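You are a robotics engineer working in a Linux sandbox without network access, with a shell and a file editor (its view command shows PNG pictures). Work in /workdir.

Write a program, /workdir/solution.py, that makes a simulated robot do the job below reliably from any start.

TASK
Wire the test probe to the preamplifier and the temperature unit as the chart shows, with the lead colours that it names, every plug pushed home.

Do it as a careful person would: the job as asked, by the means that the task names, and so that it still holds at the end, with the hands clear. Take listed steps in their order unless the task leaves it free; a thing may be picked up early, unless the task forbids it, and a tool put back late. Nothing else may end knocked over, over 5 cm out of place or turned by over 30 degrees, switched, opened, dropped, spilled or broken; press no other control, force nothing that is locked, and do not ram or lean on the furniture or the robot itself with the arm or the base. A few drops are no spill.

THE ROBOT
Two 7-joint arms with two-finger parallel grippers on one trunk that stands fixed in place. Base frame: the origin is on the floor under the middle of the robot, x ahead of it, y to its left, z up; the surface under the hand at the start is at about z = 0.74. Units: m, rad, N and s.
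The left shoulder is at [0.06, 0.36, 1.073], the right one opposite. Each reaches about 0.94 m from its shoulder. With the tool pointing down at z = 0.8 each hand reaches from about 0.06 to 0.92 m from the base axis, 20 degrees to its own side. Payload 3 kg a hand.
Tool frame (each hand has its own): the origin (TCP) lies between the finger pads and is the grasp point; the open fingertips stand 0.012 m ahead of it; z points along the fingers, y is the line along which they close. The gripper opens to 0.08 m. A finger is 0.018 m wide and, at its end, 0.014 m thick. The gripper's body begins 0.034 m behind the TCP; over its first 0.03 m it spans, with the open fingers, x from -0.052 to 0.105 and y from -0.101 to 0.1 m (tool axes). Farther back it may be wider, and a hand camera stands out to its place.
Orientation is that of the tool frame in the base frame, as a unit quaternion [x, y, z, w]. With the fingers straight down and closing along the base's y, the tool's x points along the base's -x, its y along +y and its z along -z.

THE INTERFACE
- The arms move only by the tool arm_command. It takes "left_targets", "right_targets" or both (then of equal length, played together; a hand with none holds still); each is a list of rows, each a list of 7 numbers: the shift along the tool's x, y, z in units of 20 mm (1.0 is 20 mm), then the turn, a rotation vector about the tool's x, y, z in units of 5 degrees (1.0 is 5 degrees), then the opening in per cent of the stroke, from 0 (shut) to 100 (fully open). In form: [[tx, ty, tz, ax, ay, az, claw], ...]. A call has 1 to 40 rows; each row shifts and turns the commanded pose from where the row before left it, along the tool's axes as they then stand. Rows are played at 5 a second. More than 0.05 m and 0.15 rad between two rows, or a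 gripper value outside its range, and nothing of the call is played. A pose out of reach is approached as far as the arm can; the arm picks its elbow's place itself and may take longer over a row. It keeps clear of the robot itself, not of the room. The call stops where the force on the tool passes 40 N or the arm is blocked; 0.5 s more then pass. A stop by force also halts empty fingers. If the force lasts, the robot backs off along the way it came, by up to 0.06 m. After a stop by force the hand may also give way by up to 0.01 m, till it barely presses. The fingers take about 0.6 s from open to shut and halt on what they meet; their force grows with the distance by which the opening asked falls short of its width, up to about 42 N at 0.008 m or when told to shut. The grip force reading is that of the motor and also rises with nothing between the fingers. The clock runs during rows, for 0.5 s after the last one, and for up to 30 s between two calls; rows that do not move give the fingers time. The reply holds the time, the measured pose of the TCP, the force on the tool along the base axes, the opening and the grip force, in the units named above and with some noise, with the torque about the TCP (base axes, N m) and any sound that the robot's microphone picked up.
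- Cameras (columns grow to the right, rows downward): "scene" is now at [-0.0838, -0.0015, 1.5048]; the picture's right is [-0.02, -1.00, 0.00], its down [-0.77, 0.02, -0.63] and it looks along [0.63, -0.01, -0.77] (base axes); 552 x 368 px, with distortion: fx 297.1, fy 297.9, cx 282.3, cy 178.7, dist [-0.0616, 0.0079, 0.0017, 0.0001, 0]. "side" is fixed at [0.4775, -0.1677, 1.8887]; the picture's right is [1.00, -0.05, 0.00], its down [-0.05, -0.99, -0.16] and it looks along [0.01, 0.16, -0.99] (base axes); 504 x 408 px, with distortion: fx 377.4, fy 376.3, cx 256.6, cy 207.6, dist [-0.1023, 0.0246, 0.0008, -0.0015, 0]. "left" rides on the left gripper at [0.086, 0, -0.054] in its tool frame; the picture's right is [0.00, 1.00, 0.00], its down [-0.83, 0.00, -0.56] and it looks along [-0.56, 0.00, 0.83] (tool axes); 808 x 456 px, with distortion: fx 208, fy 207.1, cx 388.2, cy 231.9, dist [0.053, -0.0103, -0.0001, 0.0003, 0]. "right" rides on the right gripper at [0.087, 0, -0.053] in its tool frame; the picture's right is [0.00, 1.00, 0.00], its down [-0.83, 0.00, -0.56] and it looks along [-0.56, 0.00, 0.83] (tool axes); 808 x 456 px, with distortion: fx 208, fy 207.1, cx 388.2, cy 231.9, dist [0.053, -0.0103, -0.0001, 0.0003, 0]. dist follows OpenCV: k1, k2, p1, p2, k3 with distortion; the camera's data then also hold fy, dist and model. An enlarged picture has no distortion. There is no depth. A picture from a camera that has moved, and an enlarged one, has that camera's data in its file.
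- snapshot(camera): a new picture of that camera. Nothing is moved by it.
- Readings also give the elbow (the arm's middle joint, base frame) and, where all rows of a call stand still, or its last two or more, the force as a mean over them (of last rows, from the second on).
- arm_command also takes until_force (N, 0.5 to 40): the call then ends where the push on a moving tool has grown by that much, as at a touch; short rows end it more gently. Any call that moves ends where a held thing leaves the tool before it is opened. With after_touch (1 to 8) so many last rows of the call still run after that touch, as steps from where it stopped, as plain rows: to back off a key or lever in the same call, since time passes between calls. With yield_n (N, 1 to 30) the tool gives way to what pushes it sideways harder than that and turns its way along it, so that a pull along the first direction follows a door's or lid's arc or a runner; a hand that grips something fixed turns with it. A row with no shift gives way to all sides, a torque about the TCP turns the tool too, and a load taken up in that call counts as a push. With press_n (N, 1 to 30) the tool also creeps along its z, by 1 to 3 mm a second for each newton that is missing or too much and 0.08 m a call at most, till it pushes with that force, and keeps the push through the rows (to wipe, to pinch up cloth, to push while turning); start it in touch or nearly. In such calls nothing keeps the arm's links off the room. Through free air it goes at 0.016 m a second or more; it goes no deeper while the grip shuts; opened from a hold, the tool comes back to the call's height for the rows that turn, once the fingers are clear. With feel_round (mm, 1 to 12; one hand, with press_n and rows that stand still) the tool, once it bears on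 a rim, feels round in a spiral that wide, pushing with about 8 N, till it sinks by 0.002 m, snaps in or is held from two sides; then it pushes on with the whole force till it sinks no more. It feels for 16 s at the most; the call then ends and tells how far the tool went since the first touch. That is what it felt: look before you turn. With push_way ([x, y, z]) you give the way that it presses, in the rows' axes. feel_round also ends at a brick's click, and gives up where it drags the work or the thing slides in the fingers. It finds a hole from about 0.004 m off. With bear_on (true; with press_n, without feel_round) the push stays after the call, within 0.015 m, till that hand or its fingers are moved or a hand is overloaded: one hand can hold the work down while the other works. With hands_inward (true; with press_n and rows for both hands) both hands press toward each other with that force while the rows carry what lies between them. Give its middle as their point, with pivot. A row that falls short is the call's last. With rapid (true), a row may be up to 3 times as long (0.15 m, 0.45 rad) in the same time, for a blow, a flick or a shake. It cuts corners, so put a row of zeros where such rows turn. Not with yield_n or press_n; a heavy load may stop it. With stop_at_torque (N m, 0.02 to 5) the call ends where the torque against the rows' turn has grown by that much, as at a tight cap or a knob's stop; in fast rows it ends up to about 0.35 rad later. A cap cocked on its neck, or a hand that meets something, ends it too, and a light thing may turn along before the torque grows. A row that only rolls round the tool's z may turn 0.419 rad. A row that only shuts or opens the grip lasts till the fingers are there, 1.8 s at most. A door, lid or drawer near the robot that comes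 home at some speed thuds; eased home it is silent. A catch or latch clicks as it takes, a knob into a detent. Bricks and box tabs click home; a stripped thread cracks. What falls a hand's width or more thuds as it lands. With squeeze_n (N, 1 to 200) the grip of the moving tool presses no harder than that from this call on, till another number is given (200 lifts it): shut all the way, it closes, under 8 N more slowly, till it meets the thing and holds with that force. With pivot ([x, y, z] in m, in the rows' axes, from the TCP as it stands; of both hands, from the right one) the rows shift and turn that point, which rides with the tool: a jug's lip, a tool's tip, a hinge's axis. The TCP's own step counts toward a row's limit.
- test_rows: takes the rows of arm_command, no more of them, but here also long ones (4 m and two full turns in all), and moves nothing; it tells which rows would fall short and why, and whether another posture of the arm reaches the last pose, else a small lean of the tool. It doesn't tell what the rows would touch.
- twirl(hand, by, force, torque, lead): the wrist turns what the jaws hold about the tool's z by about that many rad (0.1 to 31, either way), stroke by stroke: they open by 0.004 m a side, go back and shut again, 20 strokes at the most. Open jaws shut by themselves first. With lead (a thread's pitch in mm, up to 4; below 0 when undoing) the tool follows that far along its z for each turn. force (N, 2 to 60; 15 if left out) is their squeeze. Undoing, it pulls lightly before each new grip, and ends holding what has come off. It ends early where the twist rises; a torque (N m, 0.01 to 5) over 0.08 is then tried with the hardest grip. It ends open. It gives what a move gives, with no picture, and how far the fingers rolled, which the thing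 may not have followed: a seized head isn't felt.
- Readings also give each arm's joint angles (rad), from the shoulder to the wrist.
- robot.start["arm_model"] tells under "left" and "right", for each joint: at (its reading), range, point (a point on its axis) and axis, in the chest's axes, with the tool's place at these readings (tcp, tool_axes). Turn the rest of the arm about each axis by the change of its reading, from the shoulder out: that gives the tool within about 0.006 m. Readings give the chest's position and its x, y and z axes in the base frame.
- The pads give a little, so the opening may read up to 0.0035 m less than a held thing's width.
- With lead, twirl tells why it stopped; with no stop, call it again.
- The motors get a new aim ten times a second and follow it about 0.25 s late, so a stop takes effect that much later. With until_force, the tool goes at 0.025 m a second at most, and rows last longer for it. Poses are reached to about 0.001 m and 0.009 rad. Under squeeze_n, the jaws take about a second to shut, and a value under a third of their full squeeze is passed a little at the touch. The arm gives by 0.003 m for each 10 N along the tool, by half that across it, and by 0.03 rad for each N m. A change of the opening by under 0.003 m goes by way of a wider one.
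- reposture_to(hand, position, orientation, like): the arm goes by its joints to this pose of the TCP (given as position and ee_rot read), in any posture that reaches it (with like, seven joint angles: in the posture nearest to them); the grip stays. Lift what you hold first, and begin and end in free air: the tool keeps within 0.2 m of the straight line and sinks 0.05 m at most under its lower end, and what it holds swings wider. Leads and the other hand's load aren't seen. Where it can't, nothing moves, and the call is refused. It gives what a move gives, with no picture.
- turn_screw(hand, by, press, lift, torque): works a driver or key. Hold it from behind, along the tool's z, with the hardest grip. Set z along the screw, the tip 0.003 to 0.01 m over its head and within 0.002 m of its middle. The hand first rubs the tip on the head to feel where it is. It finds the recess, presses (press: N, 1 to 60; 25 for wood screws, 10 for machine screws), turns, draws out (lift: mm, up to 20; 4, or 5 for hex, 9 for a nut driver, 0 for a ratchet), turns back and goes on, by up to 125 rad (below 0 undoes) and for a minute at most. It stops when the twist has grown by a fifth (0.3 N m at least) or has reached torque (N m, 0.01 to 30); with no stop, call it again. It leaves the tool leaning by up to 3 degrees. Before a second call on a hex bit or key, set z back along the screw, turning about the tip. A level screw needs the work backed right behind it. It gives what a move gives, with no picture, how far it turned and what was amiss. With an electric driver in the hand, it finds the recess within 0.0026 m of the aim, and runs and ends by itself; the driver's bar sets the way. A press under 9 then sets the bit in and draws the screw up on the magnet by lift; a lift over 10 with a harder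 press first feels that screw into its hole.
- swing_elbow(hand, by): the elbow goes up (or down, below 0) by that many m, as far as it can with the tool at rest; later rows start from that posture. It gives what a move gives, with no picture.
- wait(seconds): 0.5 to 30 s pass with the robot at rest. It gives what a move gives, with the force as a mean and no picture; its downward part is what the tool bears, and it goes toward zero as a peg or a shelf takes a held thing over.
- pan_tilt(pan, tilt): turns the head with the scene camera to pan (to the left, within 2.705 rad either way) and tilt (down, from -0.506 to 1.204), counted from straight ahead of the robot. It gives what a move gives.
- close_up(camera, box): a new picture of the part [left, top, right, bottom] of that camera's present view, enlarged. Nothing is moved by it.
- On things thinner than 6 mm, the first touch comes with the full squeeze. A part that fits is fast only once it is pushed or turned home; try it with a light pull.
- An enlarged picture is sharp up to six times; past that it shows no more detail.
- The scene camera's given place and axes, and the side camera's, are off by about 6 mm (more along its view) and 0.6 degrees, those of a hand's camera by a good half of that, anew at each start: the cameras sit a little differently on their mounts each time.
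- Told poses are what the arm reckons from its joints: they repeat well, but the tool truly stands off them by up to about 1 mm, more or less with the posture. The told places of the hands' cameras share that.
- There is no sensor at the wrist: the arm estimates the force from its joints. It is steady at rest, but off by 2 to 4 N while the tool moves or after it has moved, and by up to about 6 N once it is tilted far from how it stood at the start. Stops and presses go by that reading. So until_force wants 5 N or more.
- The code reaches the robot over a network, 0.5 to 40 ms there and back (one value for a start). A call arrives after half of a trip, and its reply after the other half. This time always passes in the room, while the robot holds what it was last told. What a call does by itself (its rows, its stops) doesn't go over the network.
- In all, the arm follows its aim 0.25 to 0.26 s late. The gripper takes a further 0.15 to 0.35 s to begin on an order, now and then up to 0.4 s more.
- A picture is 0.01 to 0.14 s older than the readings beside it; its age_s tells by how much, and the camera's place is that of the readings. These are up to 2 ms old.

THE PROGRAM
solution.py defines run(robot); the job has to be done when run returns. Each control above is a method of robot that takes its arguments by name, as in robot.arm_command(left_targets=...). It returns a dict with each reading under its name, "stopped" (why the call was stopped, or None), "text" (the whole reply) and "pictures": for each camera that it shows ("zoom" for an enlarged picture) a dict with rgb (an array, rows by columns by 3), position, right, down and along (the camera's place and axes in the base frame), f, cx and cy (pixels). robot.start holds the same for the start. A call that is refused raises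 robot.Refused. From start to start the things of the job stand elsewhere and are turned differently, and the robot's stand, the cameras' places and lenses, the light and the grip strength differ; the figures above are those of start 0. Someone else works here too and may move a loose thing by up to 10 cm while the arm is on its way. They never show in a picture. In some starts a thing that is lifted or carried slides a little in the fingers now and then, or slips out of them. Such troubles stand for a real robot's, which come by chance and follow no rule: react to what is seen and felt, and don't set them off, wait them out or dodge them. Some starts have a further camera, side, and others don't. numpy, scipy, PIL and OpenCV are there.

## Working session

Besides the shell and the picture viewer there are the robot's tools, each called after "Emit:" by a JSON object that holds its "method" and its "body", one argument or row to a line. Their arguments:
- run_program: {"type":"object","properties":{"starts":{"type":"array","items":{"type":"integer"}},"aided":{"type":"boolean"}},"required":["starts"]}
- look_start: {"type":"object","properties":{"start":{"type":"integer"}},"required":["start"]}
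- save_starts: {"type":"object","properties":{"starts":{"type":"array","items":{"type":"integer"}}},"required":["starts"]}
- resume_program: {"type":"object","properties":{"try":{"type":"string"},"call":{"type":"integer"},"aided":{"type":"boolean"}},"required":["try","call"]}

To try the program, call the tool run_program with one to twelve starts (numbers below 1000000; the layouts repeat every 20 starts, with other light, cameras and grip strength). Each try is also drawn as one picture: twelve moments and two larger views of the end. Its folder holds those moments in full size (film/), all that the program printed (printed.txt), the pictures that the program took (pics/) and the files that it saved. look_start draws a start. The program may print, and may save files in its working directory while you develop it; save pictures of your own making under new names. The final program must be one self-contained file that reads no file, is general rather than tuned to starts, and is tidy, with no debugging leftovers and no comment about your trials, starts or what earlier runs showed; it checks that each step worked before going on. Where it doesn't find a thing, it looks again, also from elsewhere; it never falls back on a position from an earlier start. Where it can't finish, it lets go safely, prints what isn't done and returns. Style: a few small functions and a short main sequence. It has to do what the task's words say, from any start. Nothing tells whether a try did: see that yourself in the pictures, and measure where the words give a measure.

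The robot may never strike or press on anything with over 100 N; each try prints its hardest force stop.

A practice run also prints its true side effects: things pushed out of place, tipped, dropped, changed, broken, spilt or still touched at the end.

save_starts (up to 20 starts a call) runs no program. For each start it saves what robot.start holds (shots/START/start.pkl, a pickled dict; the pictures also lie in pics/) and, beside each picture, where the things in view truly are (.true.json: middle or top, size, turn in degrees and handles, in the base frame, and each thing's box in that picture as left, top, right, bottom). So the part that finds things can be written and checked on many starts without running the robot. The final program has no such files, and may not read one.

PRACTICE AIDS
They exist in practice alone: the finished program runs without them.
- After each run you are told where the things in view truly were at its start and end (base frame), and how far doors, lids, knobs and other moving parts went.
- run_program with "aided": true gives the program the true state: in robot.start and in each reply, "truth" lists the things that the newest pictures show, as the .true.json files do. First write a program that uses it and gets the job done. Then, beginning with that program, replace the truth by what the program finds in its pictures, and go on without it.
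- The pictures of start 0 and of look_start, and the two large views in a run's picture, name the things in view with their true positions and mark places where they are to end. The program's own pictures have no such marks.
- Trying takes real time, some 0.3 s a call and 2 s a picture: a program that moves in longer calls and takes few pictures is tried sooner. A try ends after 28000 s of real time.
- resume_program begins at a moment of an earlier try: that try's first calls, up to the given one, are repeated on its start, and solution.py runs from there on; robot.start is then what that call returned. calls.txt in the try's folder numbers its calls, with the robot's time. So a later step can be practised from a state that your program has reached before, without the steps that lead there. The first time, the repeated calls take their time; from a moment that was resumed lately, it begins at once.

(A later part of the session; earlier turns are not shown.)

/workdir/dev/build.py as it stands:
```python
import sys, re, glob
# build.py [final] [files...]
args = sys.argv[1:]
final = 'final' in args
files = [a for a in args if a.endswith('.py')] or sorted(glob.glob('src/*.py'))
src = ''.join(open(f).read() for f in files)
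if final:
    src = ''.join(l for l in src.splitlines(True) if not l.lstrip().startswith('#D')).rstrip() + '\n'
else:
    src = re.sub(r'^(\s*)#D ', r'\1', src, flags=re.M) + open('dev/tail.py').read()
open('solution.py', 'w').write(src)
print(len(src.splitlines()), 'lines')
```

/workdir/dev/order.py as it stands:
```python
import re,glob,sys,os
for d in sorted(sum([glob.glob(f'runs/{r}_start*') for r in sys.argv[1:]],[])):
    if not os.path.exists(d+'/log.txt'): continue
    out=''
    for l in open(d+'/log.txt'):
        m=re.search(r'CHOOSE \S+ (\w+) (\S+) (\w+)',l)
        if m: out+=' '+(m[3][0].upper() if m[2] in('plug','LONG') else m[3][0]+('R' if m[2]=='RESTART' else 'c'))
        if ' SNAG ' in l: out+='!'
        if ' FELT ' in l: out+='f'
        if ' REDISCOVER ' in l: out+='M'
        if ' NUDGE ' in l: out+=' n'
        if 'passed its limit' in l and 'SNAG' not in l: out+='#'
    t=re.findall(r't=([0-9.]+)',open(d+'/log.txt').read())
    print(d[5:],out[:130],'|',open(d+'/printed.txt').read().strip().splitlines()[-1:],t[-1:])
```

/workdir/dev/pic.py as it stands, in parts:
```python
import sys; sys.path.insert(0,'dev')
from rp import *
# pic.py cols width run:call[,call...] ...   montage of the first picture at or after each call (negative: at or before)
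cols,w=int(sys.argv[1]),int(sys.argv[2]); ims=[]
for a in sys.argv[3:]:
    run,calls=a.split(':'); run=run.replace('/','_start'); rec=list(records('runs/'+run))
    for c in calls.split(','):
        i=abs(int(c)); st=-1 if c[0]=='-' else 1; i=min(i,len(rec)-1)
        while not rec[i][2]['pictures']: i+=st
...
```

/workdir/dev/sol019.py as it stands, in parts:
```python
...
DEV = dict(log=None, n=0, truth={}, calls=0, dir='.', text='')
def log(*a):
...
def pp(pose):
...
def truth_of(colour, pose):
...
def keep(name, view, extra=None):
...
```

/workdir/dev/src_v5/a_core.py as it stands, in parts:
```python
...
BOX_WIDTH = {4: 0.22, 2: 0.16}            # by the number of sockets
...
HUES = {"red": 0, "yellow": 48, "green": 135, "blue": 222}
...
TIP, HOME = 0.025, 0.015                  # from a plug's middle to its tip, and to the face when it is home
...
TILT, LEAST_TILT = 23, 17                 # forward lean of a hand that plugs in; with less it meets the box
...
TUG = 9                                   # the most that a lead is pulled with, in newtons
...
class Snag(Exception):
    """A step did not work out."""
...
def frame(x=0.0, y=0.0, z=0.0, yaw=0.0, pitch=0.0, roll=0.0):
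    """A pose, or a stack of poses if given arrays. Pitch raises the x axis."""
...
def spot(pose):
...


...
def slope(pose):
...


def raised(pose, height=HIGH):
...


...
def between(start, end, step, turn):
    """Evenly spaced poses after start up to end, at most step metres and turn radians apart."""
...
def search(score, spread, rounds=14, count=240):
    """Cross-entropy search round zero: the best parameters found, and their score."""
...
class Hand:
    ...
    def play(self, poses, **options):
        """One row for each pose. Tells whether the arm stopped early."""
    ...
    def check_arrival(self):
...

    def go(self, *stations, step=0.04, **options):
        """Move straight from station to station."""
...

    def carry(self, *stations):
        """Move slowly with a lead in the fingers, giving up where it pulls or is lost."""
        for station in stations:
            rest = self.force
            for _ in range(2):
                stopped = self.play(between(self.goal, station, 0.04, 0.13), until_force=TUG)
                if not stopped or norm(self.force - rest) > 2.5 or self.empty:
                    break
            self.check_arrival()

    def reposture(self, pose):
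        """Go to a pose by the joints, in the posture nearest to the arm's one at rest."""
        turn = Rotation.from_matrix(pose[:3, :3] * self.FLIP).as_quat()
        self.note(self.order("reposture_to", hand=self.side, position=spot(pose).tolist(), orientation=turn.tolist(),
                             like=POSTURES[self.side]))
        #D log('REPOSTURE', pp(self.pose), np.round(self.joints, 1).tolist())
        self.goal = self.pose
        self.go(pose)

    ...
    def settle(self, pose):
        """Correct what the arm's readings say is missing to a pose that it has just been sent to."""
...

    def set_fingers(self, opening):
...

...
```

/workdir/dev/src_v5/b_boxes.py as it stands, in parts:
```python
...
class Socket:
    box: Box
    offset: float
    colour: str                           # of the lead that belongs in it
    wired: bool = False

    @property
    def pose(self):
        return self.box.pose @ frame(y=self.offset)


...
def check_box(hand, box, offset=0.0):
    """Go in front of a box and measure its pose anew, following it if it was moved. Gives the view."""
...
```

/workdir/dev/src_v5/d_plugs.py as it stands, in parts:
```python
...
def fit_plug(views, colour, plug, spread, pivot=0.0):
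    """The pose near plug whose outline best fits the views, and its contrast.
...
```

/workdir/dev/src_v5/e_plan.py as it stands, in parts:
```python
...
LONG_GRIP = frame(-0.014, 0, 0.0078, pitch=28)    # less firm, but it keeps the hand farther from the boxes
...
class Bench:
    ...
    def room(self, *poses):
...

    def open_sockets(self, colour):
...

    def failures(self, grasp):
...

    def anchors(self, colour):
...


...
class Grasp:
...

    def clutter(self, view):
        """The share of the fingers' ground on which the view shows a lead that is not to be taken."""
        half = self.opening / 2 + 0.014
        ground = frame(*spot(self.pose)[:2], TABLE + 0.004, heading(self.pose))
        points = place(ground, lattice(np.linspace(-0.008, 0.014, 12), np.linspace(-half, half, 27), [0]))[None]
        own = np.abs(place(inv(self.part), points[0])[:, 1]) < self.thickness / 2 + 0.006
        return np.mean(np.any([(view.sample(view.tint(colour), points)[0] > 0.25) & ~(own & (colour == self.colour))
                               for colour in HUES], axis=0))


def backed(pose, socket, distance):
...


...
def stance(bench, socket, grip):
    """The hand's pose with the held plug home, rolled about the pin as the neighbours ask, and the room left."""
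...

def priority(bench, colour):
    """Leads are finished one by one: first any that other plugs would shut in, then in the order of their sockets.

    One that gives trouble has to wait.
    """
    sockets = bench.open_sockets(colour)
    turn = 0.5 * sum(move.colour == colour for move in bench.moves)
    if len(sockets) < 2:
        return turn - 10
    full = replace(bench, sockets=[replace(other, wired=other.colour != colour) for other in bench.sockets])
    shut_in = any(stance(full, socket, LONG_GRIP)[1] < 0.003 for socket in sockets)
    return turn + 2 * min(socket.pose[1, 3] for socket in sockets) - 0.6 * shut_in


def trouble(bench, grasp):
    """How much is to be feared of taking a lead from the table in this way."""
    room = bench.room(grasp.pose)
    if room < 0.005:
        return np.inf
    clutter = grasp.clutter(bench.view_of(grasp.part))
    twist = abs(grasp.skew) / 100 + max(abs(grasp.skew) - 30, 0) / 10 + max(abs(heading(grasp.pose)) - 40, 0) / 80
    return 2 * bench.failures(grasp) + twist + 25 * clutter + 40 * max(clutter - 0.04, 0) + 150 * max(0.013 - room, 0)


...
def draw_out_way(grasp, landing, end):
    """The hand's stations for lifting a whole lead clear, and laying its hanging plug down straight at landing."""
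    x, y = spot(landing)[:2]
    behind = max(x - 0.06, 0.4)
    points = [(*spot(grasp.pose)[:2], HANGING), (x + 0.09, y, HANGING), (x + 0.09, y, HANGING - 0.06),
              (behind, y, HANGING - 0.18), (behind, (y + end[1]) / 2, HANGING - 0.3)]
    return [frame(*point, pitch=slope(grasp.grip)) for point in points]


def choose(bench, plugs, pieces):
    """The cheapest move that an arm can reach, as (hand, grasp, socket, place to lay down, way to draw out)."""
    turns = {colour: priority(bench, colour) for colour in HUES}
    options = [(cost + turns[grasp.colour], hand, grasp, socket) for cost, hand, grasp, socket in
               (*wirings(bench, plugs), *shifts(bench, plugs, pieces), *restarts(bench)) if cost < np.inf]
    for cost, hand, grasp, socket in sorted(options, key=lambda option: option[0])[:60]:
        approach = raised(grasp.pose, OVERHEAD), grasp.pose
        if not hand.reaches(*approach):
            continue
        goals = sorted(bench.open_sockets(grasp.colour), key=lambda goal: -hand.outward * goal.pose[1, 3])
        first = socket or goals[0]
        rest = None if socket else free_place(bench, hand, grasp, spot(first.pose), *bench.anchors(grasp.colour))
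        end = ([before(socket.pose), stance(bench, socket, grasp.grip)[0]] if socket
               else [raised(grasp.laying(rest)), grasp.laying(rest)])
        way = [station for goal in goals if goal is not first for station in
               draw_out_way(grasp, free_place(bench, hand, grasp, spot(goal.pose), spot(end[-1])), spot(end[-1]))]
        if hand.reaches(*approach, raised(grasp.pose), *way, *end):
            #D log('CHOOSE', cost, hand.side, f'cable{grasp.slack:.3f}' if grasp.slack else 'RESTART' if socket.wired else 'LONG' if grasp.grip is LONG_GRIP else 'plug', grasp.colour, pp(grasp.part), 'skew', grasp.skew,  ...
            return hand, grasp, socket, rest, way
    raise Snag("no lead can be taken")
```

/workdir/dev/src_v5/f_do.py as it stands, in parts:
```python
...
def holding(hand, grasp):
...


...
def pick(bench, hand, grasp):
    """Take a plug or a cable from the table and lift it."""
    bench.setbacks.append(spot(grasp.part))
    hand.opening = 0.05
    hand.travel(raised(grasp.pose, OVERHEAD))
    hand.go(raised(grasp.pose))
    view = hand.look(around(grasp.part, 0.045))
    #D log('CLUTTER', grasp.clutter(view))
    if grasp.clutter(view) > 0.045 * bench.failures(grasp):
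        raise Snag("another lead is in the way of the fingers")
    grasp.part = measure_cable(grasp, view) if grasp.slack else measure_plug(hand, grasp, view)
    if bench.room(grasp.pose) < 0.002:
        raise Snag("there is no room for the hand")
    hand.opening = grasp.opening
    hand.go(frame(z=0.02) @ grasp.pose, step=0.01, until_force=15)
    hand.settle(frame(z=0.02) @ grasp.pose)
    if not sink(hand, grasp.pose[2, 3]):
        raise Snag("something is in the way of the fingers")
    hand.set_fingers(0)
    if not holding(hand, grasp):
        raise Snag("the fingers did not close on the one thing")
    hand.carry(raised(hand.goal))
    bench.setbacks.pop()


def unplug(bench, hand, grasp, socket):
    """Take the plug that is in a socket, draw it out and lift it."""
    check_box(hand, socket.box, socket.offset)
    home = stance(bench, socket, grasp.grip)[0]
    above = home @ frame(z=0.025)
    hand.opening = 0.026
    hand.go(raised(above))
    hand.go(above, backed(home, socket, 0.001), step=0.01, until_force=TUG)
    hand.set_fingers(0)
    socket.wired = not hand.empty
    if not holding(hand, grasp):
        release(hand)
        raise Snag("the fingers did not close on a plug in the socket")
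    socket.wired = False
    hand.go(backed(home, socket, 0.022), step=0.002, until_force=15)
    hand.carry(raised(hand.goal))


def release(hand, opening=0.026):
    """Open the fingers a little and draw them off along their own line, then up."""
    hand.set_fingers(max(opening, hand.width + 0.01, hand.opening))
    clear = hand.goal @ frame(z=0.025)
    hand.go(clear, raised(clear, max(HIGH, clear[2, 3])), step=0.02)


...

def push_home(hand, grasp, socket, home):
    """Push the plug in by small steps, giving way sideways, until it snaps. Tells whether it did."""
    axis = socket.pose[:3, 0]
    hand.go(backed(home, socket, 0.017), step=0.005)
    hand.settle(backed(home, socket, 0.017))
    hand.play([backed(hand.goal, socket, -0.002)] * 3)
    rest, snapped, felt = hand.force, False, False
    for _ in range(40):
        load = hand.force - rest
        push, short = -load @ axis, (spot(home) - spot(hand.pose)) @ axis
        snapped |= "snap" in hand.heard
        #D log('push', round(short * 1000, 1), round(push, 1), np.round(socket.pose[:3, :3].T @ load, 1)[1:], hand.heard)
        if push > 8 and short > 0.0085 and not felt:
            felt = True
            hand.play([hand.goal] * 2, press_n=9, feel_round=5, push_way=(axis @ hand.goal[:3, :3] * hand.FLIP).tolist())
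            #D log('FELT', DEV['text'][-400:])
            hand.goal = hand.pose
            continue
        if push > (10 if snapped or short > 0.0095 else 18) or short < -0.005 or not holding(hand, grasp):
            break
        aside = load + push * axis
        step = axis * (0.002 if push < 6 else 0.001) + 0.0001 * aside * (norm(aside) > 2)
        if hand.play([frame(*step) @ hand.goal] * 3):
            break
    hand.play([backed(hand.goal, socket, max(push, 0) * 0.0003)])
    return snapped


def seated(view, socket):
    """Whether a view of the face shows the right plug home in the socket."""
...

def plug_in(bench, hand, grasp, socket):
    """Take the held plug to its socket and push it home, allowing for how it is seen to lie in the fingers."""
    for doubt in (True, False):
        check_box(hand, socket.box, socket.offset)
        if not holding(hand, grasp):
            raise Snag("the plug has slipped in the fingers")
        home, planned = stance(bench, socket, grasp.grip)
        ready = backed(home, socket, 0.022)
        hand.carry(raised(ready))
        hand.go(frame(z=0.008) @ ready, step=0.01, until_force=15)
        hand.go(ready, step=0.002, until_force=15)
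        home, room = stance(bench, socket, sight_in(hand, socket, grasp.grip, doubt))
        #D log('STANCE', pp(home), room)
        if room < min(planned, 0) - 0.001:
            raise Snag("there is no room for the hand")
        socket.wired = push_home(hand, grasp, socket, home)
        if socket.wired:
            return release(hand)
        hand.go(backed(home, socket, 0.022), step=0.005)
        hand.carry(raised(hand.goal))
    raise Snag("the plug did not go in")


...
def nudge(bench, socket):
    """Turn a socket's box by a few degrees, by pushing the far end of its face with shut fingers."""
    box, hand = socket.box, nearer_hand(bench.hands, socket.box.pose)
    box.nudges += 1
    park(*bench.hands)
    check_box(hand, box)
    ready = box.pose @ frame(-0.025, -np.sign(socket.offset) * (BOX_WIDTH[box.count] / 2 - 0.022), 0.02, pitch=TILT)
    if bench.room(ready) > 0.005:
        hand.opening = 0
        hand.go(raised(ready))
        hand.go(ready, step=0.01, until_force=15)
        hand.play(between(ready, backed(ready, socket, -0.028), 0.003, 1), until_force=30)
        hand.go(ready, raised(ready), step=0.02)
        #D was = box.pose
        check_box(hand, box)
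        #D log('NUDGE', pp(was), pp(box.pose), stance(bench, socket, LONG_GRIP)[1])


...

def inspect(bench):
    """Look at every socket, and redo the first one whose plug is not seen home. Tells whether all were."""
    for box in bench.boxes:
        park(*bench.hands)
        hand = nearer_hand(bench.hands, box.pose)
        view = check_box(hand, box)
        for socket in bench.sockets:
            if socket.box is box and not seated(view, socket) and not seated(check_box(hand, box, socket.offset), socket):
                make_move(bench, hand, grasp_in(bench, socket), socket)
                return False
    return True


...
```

Emit:
{"method": "run_program", "body": {
  "starts": [35]
}}

```text
start 35: the program ran to its end; ended at 117 s after 100 calls; force stops 3, the hardest at 40 N; side effects: vt unit is still touched; picture: runs/025_start35/film.png
truly, at the start (base frame, m): blue lead middle [0.311, 0.163, 0.743]; blue plug middle [0.452, 0.199, 0.748], turned -102.0 degrees; blue plug middle [0.424, 0.071, 0.748], turned -102.0 degrees; red lead middle [0.366, -0.012, 0.743]; red plug middle [0.497, 0.051, 0.748], turned -91.0 degrees; red plug middle [0.495, -0.081, 0.748], turned -91.0 degrees; yellow lead middle [0.344, -0.228, 0.743]; yellow plug middle [0.468, -0.151, 0.748], turned -85.0 degrees; yellow plug middle [0.479, -0.283, 0.748], turned -85.0 degrees; green lead middle [0.318, -0.478, 0.743]; green plug middle [0.391, -0.352, 0.748], turned -57.0 degrees; green plug middle [0.463, -0.463, 0.748], turned -57.0 degrees; temperature unit middle [0.673, -0.383, 0.793], turned -125.0 degrees; wiring chart middle [0.834, 0.152, 0.903], turned -90.0 degrees; preamplifier middle [0.64, 0.104, 0.793], turned -92.0 degrees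; test probe middle [0.643, -0.141, 0.88], turned -86.0 degrees
truly, at the end (base frame, m): blue lead middle [0.311, 0.163, 0.743]; blue plug middle [0.452, 0.199, 0.748], turned -102.0 degrees; blue plug middle [0.424, 0.071, 0.748], turned -102.0 degrees; red lead middle [0.366, -0.012, 0.743]; red plug middle [0.497, 0.051, 0.748], turned -91.0 degrees; red plug middle [0.495, -0.081, 0.748], turned -91.0 degrees; yellow lead middle [0.344, -0.228, 0.743]; yellow plug middle [0.468, -0.151, 0.748], turned -85.0 degrees; yellow plug middle [0.479, -0.283, 0.748], turned -85.0 degrees; green lead middle [0.318, -0.478, 0.743]; green plug middle [0.391, -0.352, 0.748], turned -57.0 degrees; green plug middle [0.463, -0.463, 0.748], turned -57.0 degrees; temperature unit middle [0.683, -0.391, 0.793], turned -119.0 degrees; test probe middle [0.643, -0.141, 0.88], turned -86.0 degrees
run(robot)
         ~~~~^^^^^^^
  File "solution.py", line 1265, in run
    hand.go(ready, step=0.01, until_force=15)
    ~~~~~~~^^^^^^^^^^^^^^^^^^^^^^^^^^^^^^^^^^
  File "solution.py", line 205, in go
    self.check_arrival()
    ~~~~~~~~~~~~~~~~~~^^
  File "solution.py", line 197, in check_arrival
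    raise Snag(f"the {self.side} arm did not arrive ({self.stopped or 'out of reach'})")
<run_path>.Snag: the right arm did not arrive (stopped in row 3 (right hand): the force on the tool changed by as much as was asked; the commanded pose now lies on the row's line, as far along as the tool got)
```

```bash
cd /workdir && grep -E " NP |NUDGE" runs/025_start35/log.txt | cut -c1-130; tail -3 runs/025_start35/printed.txt
```

```text
[47] NP step 0 [-1.   1.2 -1.3] [-16.9 -53.6  11.8] False
[48] NP step 1 [-0.5  0.3 -0.7] [-14.6 -53.7  11.7] False
[49] NP step 2 [-3.2  0.8 -0.7] [-13.7 -53.4  11.7] False
[50] NP step 3 [-6.5  0.4 -1. ] [-13.7 -52.8  11.4] False
[51] NP step 4 [-13.4   0.4  -0.7] [-13.3 -52.5  11.5] False
[52] NP step 5 [-15.6   0.6   0. ] [-11.5 -51.7  10.8] False
[53] NP step 6 [-15.6  -0.   -1.3] [ -9.5 -52.8  11.2] False
[54] NP step 7 [-2.6 -0.9  1.3] [ -9.  -52.9  11.4] True
[55] NP step 8 [-9.5 -1.   2.6] [ -8.8 -52.9  11.4] False
[56] NP step 9 [-14.8  -3.5   3.2] [ -9.  -52.5  11.6] False
[57] NP step 10 [-1.7 -0.4 -0.9] [ -8.2 -52.7  10.3] True
[58] NP step 11 [-7.3 -1.8 -0.9] [ -8.1 -52.6  10.9] False
[62] NUDGE (0.6128 -0.3401 0.7846 y-35.4 p-0.0 r0.0) (0.6144 -0.3438 0.7849 y-33.6 p-0.0 r0.0) -0.0033
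[68] NP step 0 [ 0.1  0.6 -0.1] [-15.9 -54.8  14. ] False
[69] NP step 1 [-0.8 -1.  -0.6] [-13.5 -55.4  14. ] False
[70] NP step 2 [-7.9  1.1 -0.2] [-13.3 -54.5  14.9] False
[71] NP step 3 [-11.3   0.8  -1.3] [-13.2 -54.4  15.3] False
[72] NP step 4 [-14.2  -0.8  -1.6] [-12.1 -54.2  15.7] False
[73] NP step 5 [-16.2  -2.6  -1.2] [-10.2 -55.5  16.4] False
[74] NP step 6 [-1.   0.6 -1.5] [ -8.3 -56.8  17.3] True
[75] NP step 7 [-7.7 -0.3 -0.2] [ -8.2 -56.7  17.3] False
[76] NP step 8 [-13.6  -1.7  -2.1] [ -8.1 -56.5  17.4] False
[77] NP step 9 [-14.3  -4.2  -3.6] [ -5.7 -57.4  17.9] False
[78] NP step 10 [-14.7  -4.5  -2.1] [ -3.7 -57.6  18.6] False
[79] NP step 11 [-13.8  -4.9  -3.2] [ -1.8 -57.8  19.1] False
[83] NUDGE (0.6140 -0.3444 0.7849 y-33.6 p-0.0 r0.0) (0.6180 -0.3541 0.7843 y-29.8 p-0.0 r0.0) 0.0004
[89] NP press 0 [-18.4  -1.9   1.2] [-11.8 -53.5  11.1] False
[90] NP press 1 [-18.2  -1.8   1.3] [-11.8 -53.5  11.1] False
[91] NP press 2 [-18.   -1.7   1.3] [-11.7 -53.6  11.1] False
[95] NUDGE (0.6180 -0.3541 0.7851 y-29.8 p-0.0 r0.0) (0.6187 -0.3560 0.7846 y-28.9 p-0.0 r0.0) 0.0015
    raise Snag(f"the {self.side} arm did not arrive ({self.stopped or 'out of reach'})")
<run_path>.Snag: the right arm did not arrive (stopped in row 3 (right hand): the force on the tool changed by as much as was asked; the commanded pose now lies on the row's line, as far along as the tool got)
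```

```bash
cd /workdir && source dev/sh.fn; grep -n "pop" runs/023_start31/log.txt | cut -c1-100; n=$(grep "heard=.*pop" runs/023_start31/log.txt | head -1 | sed -E 's/^\[([0-9]+)\].*/\1/'); W=190 sh 023_start31 $((n-10)) $((n+16)) | sed -E 's/ q=\[[^]]*\]//'; python3 dev/pic.py 2 600 023_start31:-$((n-8)),-$n,$n,$((n+16))
```

```text
3152:[3148]    t=1408.2 r (0.5528 -0.0136 0.8722 y-0.1 p28.1 r0.3) err=[-1.1  2.9  0.2] F=[2.1 2.1 1
3159:[3155]    t=1423.1 r (0.4196 -0.4294 1.0974 y0.2 p0.3 r0.7) err=[-0.4  0.6 -2.6] F=[0.5 1.4 2.4
[3138] t=1379.4 r (0.5873 0.2126 0.8015 y-7.9 p27.9 r0.3) F=[-0.2 0.4 3.7] w=0.0496 
[3139] MEASURE (0.5988 0.2134 0.7477 y8.8 p3.9 r0.2) 0.2512 clutter 0.1698 T[ 0.1 -0.4 0.3] y-3 tilt90
[3139] FLAT (0.5984 0.2133 0.7480 y7.2 p-0.0 r0.0) 0.2509 T[ 0.5 -0.4 0. ] y-1 tilt90
[3140] t=1381.2 r (0.5875 0.2136 0.7770 y-8.3 p27.8 r0.2) F=[ 1.4 -0.1 5.1] w=0.0287 
[3141] t=1382.1 r (0.5854 0.2120 0.7757 y-7.8 p27.8 r0.2) F=[1.1 0.3 4.4] w=0.0287 
[3142] t=1383.6 r (0.5860 0.2117 0.7585 y-7.8 p28.0 r0.2) F=[-0.3 0.2 3.7] w=0.0287 
[3143] t=1384.7 r (0.5860 0.2121 0.7568 y-7.9 p27.9 r0.3) F=[0.3 0.1 5. ] w=0.0287 
[3144] t=1386.2 r (0.5852 0.2121 0.7568 y-7.9 p28.1 r0.3) F=[0.9 0.5 6. ] w=0.0145 
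[3145] t=1391.5 r (0.5858 0.2105 0.8732 y-7.7 p28.0 r0.1) F=[0.5 1.4 2. ] w=0.0145 
[3146] t=1396.9 r (0.5887 0.2087 0.9573 y-6.5 p27.7 r-0.1) F=[ 3. 1. -3.5] w=0.0145 stopped in row 3 (right hand): the force on the tool changed by as
[3147] t=1397.6 r (0.5875 0.2099 0.9568 y-6.4 p27.7 r-0.1) F=[ 3.4 0.4 -3.2] w=0.0145 
[3147] PLACE red (0.5379 -0.0165 0.7480 y0.0 p-0.0 r0.0) 1.1526
[3148] t=1408.2 r (0.5528 -0.0136 0.8722 y-0.1 p28.1 r0.3) F=[2.1 2.1 1.2] w=0.0145 heard=pop
[3149] t=1412.9 r (0.5237 -0.0141 0.7717 y-0.1 p28.2 r0.3) F=[-0.4 1. 3.9] w=0.0145 
[3150] t=1414.0 r (0.5238 -0.0138 0.7601 y-0.1 p28.2 r0.3) F=[-0.4 1.3 6.8] w=0.0145 
[3151] t=1415.4 r (0.5233 -0.0129 0.7595 y0.0 p28.4 r0.3) F=[-2.6 2.2 11. ] w=0.0145 
[3152] t=1417.7 r (0.5230 -0.0127 0.7601 y0.0 p28.4 r0.3) F=[-0.9 1.4 4. ] w=0.0365 
[3153] t=1419.7 r (0.5107 -0.0147 0.8723 y0.0 p28.4 r0.3) F=[0.1 1.2 3. ] w=0.0365 
[3153] SNAG the right arm did not arrive (stopped in row 3 (right hand): the force on the tool changed by as much as was asked; the commanded pose now lies on the row's line, as far along as
[3155] t=1423.1 r (0.4196 -0.4294 1.0974 y0.2 p0.3 r0.7) F=[0.5 1.4 2.4] w=0.08 heard=pop, thud, thud
[3157] t=1425.2 l (0.5676 0.2500 0.9996 y-0.4 p-7.8 r-0.1) F=[-1.6 1.3 0.7] w=0.0798 
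[3160] t=1428.0 l (0.4206 0.4296 1.0986 y-0.3 p0.2 r-0.5) F=[-0.4 -0.6 0.5] w=0.0798 
[3162] t=1430.9 r (0.5677 -0.1676 1.0002 y0.5 p-7.6 r0.4) F=[-0.7 -0.8 3.2] w=0.08 
```

View /workdir/v/m.jpg

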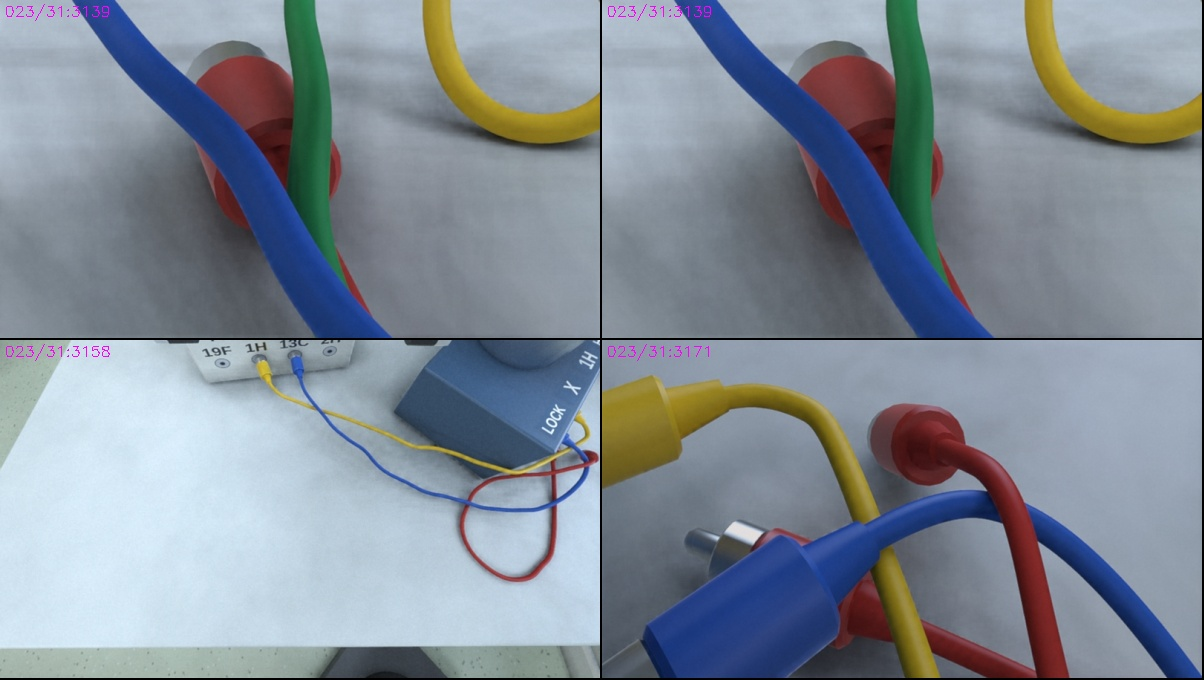

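```bash
cd /workdir && grep -h SEATED runs/02[1-3]*/log.txt runs/019*/log.txt | python3 -c "
import sys,re,numpy as np
A=[]
for l in sys.stdin:
    m=re.search(r'SEATED (\w+) \((\S+) (\S+) .*\) (\S+) T\[\s*(\S+)',l)
    if m: A.append((float(m[2])*1000,float(m[4]),float(m[5])))
A=np.array(A); print(len(A)); print('seen x',np.percentile(A[:,0],[0,1,5,25,50,75,95,99,100])); print('score',np.percentile(A[:,1],[0,1,5,25,50])); print('true x',np.percentile(A[:,2],[0,5,50,95,100]))
"; source dev/sh.fn; W=150; grep -E "push|SIGHT|STANCE" runs/023_start39/log.txt | awk '{n=substr($1,2)+0} n>=555&&n<=575' | cut -c1-150
```

```text
164
seen x [-3.3   -2.974 -2.285 -1.1   -0.8   -0.6   -0.2    2.298  5.7  ]
score [0.       0.151452 0.267765 0.3128   0.39425 ]
true x [-2.7   -1.785 -0.45   1.3    1.8  ]
[557] SIGHT (-0.0002 0.0000 0.0018 y0.0 p9.0 r0.0) 1.3339 true in hand T[-2.  -0.2  3.6] y0 tilt94
[557] STANCE (0.6625 -0.1671 0.7915 y-3.8 p17.0 r0.0) 0.0011
[560] push 14.4 0.0 [0. 0.] 
[561] push 12.6 0.2 [-0.  -1.3] 
[562] push 10.5 -0.4 [-0.2 -0.1] 
[563] push 8.4 -0.0 [1.2 0.6] 
[564] push 6.6 2.4 [ 3.2 -0.9] 
[565] push 5.0 3.1 [ 1.9 -1.4] 
[566] push 3.7 5.3 [ 1.6 -1.4] 
[567] push 2.6 8.9 [ 1.  -0.8] 
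[568] push 2.3 12.4 [ 1.2 -0.4] 
[569] push 1.2 12.0 [ 1.6 -0.1] 
[570] push 0.7 15.4 [1.6 1.3] 
[571] push 0.7 18.2 [0.2 1.5] 
```

```bash
cd /workdir && python3 - <<'E'
from dev.sub import sub
sub('src/a_core.py', [
(('    def carry(self, *stations):','    def reposture(self, pose):'),
'''    def carry(self, *stations):
        """Move slowly with a lead in the fingers, giving up where it is lost and going back where it pulls."""
        for station in stations:
            start, rest = self.goal, self.force
            for _ in range(2):
                if not self.play(between(self.goal, station, 0.04, 0.13), until_force=TUG) or self.empty:
                    break
                if norm(self.force - rest) > 2.5:
                    self.play(between(self.goal, start, 0.04, 0.13), until_force=15)
                    raise Snag("the lead is caught")
            self.check_arrival()

''')])
sub('src/b_boxes.py', [
('    wired: bool = False\n','    wired: bool = False                   # a plug is in it\n    snapped: bool = False                 # and was heard to snap home\n')])
sub('src/e_plan.py', [
('''    def clutter(self, view):
        """The share of the fingers' ground on which the view shows a lead that is not to be taken."""''',
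'''    def clutter(self, view, colours=HUES):
        """The share of the fingers' ground on which the view shows something of these leads that is not to be taken."""'''),
('                               for colour in HUES], axis=0))','                               for colour in colours], axis=0))'),
(('def priority(bench, colour):','def trouble('),
'''def priority(bench, colour, plugs):
    """Leads are finished one by one, first those that the others would come to cover or to shut in.

    One that gives trouble has to wait.
    """
    sockets = bench.open_sockets(colour)
    turn = 0.5 * sum(move.colour == colour for move in bench.moves)
    if len(sockets) < 2:
        return turn - 10
    spans = [[socket.pose[1, 3] for socket in bench.open_sockets(other)] for other in HUES if other != colour]
    covers = [sum(min(span) - 0.03 < plug[1, 3] < max(span) + 0.03 for span in spans if span)
              for other, plug in plugs if other == colour]
    full = replace(bench, sockets=[replace(other, wired=other.colour != colour) for other in bench.sockets])
    shut_in = any(stance(full, socket, LONG_GRIP)[1] < 0.003 for socket in sockets)
    return turn + 2 * min(socket.pose[1, 3] for socket in sockets) - 0.4 * np.mean(covers or 0) - 0.6 * shut_in


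'''),
('priority(bench, colour) for','priority(bench, colour, plugs) for'),
('frame(*point, pitch=slope(grasp.grip)) for point in points','frame(*point, pitch=max(slope(grasp.grip), TILT)) for point in points'),
])
sub('src/f_do.py', [
('''    if grasp.clutter(view) > 0.045 * bench.failures(grasp):
''','''    fixed = [colour for colour in HUES if colour != grasp.colour and bench.anchors(colour)]
    if grasp.clutter(view) > 0.045 * min(bench.failures(grasp), 3) or grasp.clutter(view, fixed) > 0.045:
'''),
(('def unplug(','def release('),
'''def plug_gap(view, socket):
    """By how much the plug in a socket stands out from home in a view of the face; infinite if none is seen."""
    home = socket.pose @ frame(-HOME)
    plug, score = fit_plug([view], socket.colour, home, [0.004, 0.0005, 0, 1, 0], pivot=HOME + 0.004)
    #D log('SEATED', socket.colour, pp(inv(home) @ plug), score, truth_of(socket.colour, home))
    #D keep(f"seat{DEV['calls']}_{socket.colour}{socket.offset:.3f}", view, home)
    return -(inv(home) @ plug)[0, 3] if score > 0.15 else np.inf


def take_hold(bench, hand, grasp, socket):
    """Close the fingers on the plug that is in a socket. Gives the hand's pose with that plug home."""
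    gap = plug_gap(check_box(hand, socket.box, socket.offset), socket)
    home = stance(bench, socket, grasp.grip)[0]
    hold = backed(home, socket, gap if 0.001 < gap < 0.01 else 0.001)
    hand.opening = 0.026
    hand.go(raised(hold @ frame(z=0.025)))
    hand.go(hold @ frame(z=0.025), hold, step=0.01, until_force=TUG)
    hand.settle(hold)
    hand.set_fingers(0)
    socket.wired, socket.snapped = not hand.empty, False
    if not holding(hand, grasp):
        release(hand)
        raise Snag("the fingers did not close on a plug in the socket")
    return home


def draw_plug(hand, socket, home):
    """Draw the held plug out of its socket and lift it."""
    socket.wired = False
    hand.go(backed(home, socket, 0.022), step=0.002, until_force=15)
    hand.carry(raised(hand.goal))


'''),
('''def push_home(hand, grasp, socket, home):
    """Push the plug in by small steps, giving way sideways, until it snaps. Tells whether it did."""
    axis = socket.pose[:3, 0]
    hand.go(backed(home, socket, 0.017), step=0.005)
    hand.settle(backed(home, socket, 0.017))
''','''def push_home(hand, grasp, socket, home, run_up):
    """Push the plug in by small steps, giving way sideways, until it snaps. Tells whether its pin went in."""
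    axis = socket.pose[:3, 0]
    hand.go(backed(home, socket, run_up), step=0.002)
    hand.settle(backed(home, socket, run_up))
'''),
('rest, snapped, felt = hand.force, False, False','rest, felt = hand.force, False'),
('        snapped |= "snap" in hand.heard','        socket.snapped |= "snap" in hand.heard'),
('if push > (10 if snapped or short > 0.0095 else 18)','if push > (10 if socket.snapped or short > 0.0095 else 16)'),
(('''    return snapped
''','def plug_in('),'''    return socket.snapped or short < 0.005


'''),
(('''        socket.wired = push_home(hand, grasp, socket, home)''','''    raise Snag("the plug did not go in")'''),
'''        socket.wired = push_home(hand, grasp, socket, home, 0.017)
        if socket.wired and not socket.snapped:
            #D log('RESEAT')
            release(hand)
            home = take_hold(bench, hand, grasp, socket)
            push_home(hand, grasp, socket, home, 0.007)
        if socket.snapped:
            return release(hand)
        draw_plug(hand, socket, home)
'''),
('''    """Take the held plug to its socket and push it home, allowing for how it is seen to lie in the fingers."""''',
'''    """Take the held plug to its socket and push it home, allowing for how it is seen to lie in the fingers.

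    One that goes in but does not snap has slid back in them, and is taken hold of afresh.
    """'''),
('            unplug(bench, hand, grasp, socket)\n','            draw_plug(hand, socket, take_hold(bench, hand, grasp, socket))\n'),
(('    ready = box.pose @ frame(-0.025,','        hand.go(ready, raised(ready), step=0.02)'),
'''    aside = -np.sign(socket.offset) * (BOX_WIDTH[box.count] / 2 - 0.024)
    ready = box.pose @ frame(-0.025, aside, 0.012, pitch=TILT + 3)
    if bench.room(ready) > 0.005:
        hand.opening = 0
        hand.go(raised(ready))
        hand.go(ready, step=0.01, until_force=15)
        for _ in range(18):
            hand.play([frame(z=0.0008) @ backed(hand.goal, socket, -0.002)] * 3)
'''),
('by pushing the far end of its face with shut fingers.','by pushing the far end of its face back and a little up with shut fingers.'),
('''            if socket.box is box and not seated(view, socket) and not seated(check_box(hand, box, socket.offset), socket):
''','''            if socket.box is box and not is_home(hand, socket, view):
'''),
('''def inspect(bench):
    """Look at every socket, and redo the first one whose plug is not seen home. Tells whether all were."""''',
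'''def is_home(hand, socket, view):
    """Whether a socket's plug has snapped in and is still seen there, in the view or in a second one."""
    return socket.snapped and (plug_gap(view, socket) < 0.0045
                               or plug_gap(check_box(hand, socket.box, socket.offset), socket) < 0.0045)


def inspect(bench):
    """Look at every socket, and redo the first one whose plug is not home. Tells whether all were."""'''),
])
E
sed -i "s/if ' FELT ' in l: out+='f'/if ' FELT ' in l: out+='f'\n        if ' RESEAT' in l: out+='s'/" dev/order.py
python3 dev/build.py && python3 -c "import solution" && sed -n '/^def push_home/,/^def let_go/p' src/f_do.py
```

```text
1330 lines
def push_home(hand, grasp, socket, home, run_up):
    """Push the plug in by small steps, giving way sideways, until it snaps. Tells whether its pin went in."""
    axis = socket.pose[:3, 0]
    hand.go(backed(home, socket, run_up), step=0.002)
    hand.settle(backed(home, socket, run_up))
    hand.play([backed(hand.goal, socket, -0.002)] * 3)
    rest, felt = hand.force, False
    for _ in range(40):
        load = hand.force - rest
        push, short = -load @ axis, (spot(home) - spot(hand.pose)) @ axis
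        socket.snapped |= "snap" in hand.heard
        #D log('push', round(short * 1000, 1), round(push, 1), np.round(socket.pose[:3, :3].T @ load, 1)[1:], hand.heard)
        if push > 8 and short > 0.0085 and not felt:
            felt = True
            hand.play([hand.goal] * 2, press_n=9, feel_round=5, push_way=(axis @ hand.goal[:3, :3] * hand.FLIP).tolist())
            #D log('FELT', DEV['text'][-400:])
            hand.goal = hand.pose
            continue
        if push > (10 if socket.snapped or short > 0.0095 else 16) or short < -0.005 or not holding(hand, grasp):
            break
        aside = load + push * axis
        step = axis * (0.002 if push < 6 else 0.001) + 0.0001 * aside * (norm(aside) > 2)
        if hand.play([frame(*step) @ hand.goal] * 3):
            break
    hand.play([backed(hand.goal, socket, max(push, 0) * 0.0003)])
    return socket.snapped or short < 0.005


def plug_in(bench, hand, grasp, socket):
    """Take the held plug to its socket and push it home, allowing for how it is seen to lie in the fingers.

    One that goes in but does not snap has slid back in them, and is taken hold of afresh.
    """
    for doubt in (True, False):
        check_box(hand, socket.box, socket.offset)
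        if not holding(hand, grasp):
            raise Snag("the plug has slipped in the fingers")
        home, planned = stance(bench, socket, grasp.grip)
        ready = backed(home, socket, 0.022)
        hand.carry(raised(ready))
        hand.go(frame(z=0.008) @ ready, step=0.01, until_force=15)
        hand.go(ready, step=0.002, until_force=15)
        home, room = stance(bench, socket, sight_in(hand, socket, grasp.grip, doubt))
        #D log('STANCE', pp(home), room)
        if room < min(planned, 0) - 0.001:
            raise Snag("there is no room for the hand")
        socket.wired = push_home(hand, grasp, socket, home, 0.017)
        if socket.wired and not socket.snapped:
            #D log('RESEAT')
            release(hand)
            home = take_hold(bench, hand, grasp, socket)
            push_home(hand, grasp, socket, home, 0.007)
        if socket.snapped:
            return release(hand)
        draw_plug(hand, socket, home)
    raise Snag("the plug did not go in")


def let_go(bench, hand, grasp):
```

```bash
cd /workdir && cat > dev/x_reseat.py <<'E'

_push = push_home
def push_home(hand, grasp, socket, home, run_up):
    if run_up > 0.01:
        hand.go(backed(home, socket, 0.017), step=0.002); hand.settle(backed(home, socket, 0.017))
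        hand.go(backed(home, socket, 0.0015), step=0.0005)
        log('FAKE', (spot(home) - spot(hand.pose)) @ socket.pose[:3, 0], hand.heard)
        hand.play([backed(hand.goal, socket, 0.002)])
        return True
    return _push(hand, grasp, socket, home, run_up)
E
python3 dev/build.py src/*.py dev/x_reseat.py
```

```text
1340 lines
```

Emit:
{"method": "run_program", "body": {
  "starts": [26],
  "aided": true
}}

```text
start 26: the program ran to its end; ended at 1256 s after 733 calls; force stops 0; side effects: coax green a is still touched; picture: runs/026_start26/film.png
truly, at the start (base frame, m): blue lead middle [0.379, 0.308, 0.743]; blue plug middle [0.49, 0.402, 0.748], turned -77.0 degrees; blue plug middle [0.52, 0.274, 0.748], turned -77.0 degrees; red lead middle [0.382, 0.103, 0.743]; red plug middle [0.501, 0.187, 0.748], turned -82.0 degrees; red plug middle [0.52, 0.056, 0.748], turned -82.0 degrees; yellow lead middle [0.324, 0.011, 0.744]; yellow plug middle [0.439, 0.099, 0.748], turned -78.0 degrees; yellow plug middle [0.464, -0.029, 0.748], turned -79.0 degrees; green lead middle [0.306, -0.263, 0.743]; green plug middle [0.42, -0.174, 0.748], turned -79.0 degrees; green plug middle [0.446, -0.303, 0.748], turned -79.0 degrees; temperature unit middle [0.698, -0.225, 0.793], turned -109.0 degrees; test probe middle [0.651, 0.013, 0.88], turned -94.0 degrees; preamplifier middle [0.639, 0.277, 0.793], turned -89.0 degrees; wiring chart middle [0.844, 0.294, 0.903], turned -91.0 degrees
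truly, at the end (base frame, m): blue lead middle [0.436, 0.148, 0.759]; blue plug middle [0.55, 0.25, 0.785], turned -89.0 degrees; blue plug middle [0.564, 0.043, 0.785], turned -93.0 degrees; red lead middle [0.47, -0.107, 0.757]; red plug middle [0.559, -0.057, 0.785], turned -94.0 degrees; red plug middle [0.624, -0.16, 0.784], turned -109.0 degrees; yellow lead middle [0.449, 0.147, 0.759]; yellow plug middle [0.549, 0.3, 0.784], turned -87.0 degrees; yellow plug middle [0.562, -0.006, 0.785], turned -94.0 degrees; green lead middle [0.434, 0.13, 0.77]; green plug middle [0.564, 0.093, 0.79], turned 84.0 degrees; green plug middle [0.55, 0.201, 0.785], turned 89.0 degrees; test probe middle [0.648, 0.014, 0.88], turned -93.0 degrees; preamplifier middle [0.64, 0.277, 0.793], turned -89.0 degrees; temperature unit middle [0.698, -0.224, 0.793], turned -110.0 degrees; wiring chart middle [0.844, 0.294, 0.903], turned -91.0 degrees
^^^^^^^^^^^^
  File "solution.py", line 1245, in wire
    make_move(bench, *choose(bench, *survey(bench)))
    ~~~~~~~~~^^^^^^^^^^^^^^^^^^^^^^^^^^^^^^^^^^^^^^^
  File "solution.py", line 1188, in make_move
    let_go(bench, hand, grasp)
    ~~~~~~^^^^^^^^^^^^^^^^^^^^
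  File "solution.py", line 1169, in let_go
    lay_down(hand, grasp, free_place(bench, hand, grasp, spot(hand.pose), *bench.anchors(grasp.colour)))
                          ~~~~~~~~~~^^^^^^^^^^^^^^^^^^^^^^^^^^^^^^^^^^^^^^^^^^^^^^^^^^^^^^^^^^^^^^^^^^^
TypeError: free_place() takes from 4 to 5 positional arguments but 6 were given
```

```bash
cd /workdir && python3 dev/order.py 026; python3 - <<'E'
import re
out=''
for l in open('runs/026_start26/log.txt'):
    if 'FAKE' in l: out+='\n'+l.strip()
    elif 'SEATED' in l: out+=' | '+' '.join(l.split()[2:4])+l[l.index(' T'):].strip()[:8]
    elif '] push' in l: p=l.split(); out+=f' {p[2]}:{round(float(p[3]))}'+('S' if 'snap' in l else '')
    elif 'heard=pop' in l: out+=' POP'
    elif 'SNAG' in l: out+=' '+l.strip()
print(out)
E
```

```text
026_start26  Rs Rs Ys Ys Bs B! bc Bs gc Gs gRs Gss | ['TypeError: free_place() takes from 4 to 5 positional arguments but 6 were given'] ['1255.9']

[84] FAKE 0.0036 | red (-0.0022T[-1.2 - 6.5:0 5.7:1 4.0:1 2.7:6 2.3:7 0.6:6 -1.3:7S -2.0:8 -2.0:10 -2.0:12
[144] FAKE 0.0055 | red (-0.0086T[-5.2 - 7.9:0 7.3:4 6.3:8 4.4:5 3.1:7S 3.0:11
[205] FAKE 0.0051 | yellow (-0.0059T[-3.8   6.9:0 6.5:6 6.4:6 5.6:9 4.5:8 3.2:8 3.0:8 2.2:8S 1.7:10 1.4:13
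[267] FAKE 0.0038 | yellow (-0.0030T[-2.2 - 8.1:0 6.6:2 5.7:5 4.8:8 3.3:5 0.9:6S 0.7:7 0.7:10
[334] FAKE 0.0032 | blue (-0.0042T[-3.2 - 7.3:0 5.8:2 4.9:5 4.2:7 3.7:9 1.3:6S -0.4:9 -0.5:11 [377] SNAG another lead is in the way of the fingers
[442] FAKE 0.0036 | blue (-0.0032T[-3.4 - 7.0:0 5.3:3 3.9:4 3.0:6 1.7:9 0.1:6 -0.9:7S -2.0:7 -2.1:9 -2.1:11
[558] FAKE 0.004 | green (-0.0053T[-2.8 - 5.5:0 5.5:3 4.7:8 3.0:6 0.8:5S 0.4:8 0.4:12 | green (-0.0004T[ 1.  - POP
[627] FAKE 0.0014 snap | green (-0.0008T[ 0.  - POP 8.1:0 6.8:2 5.5:4 4.3:8 4.0:8 2.3:8 1.9:7 0.6:8S -0.2:8 -0.3:10 -0.3:12
[688] FAKE 0.0008 snap | green (0.0003T[-0.1 - 5.1:0 5.1:6 5.0:11 4.7:13 4.6:14 4.0:15 2.9:19 POP
[720] FAKE -0.0009 | green (-0.0000T[ 0.5 -
```

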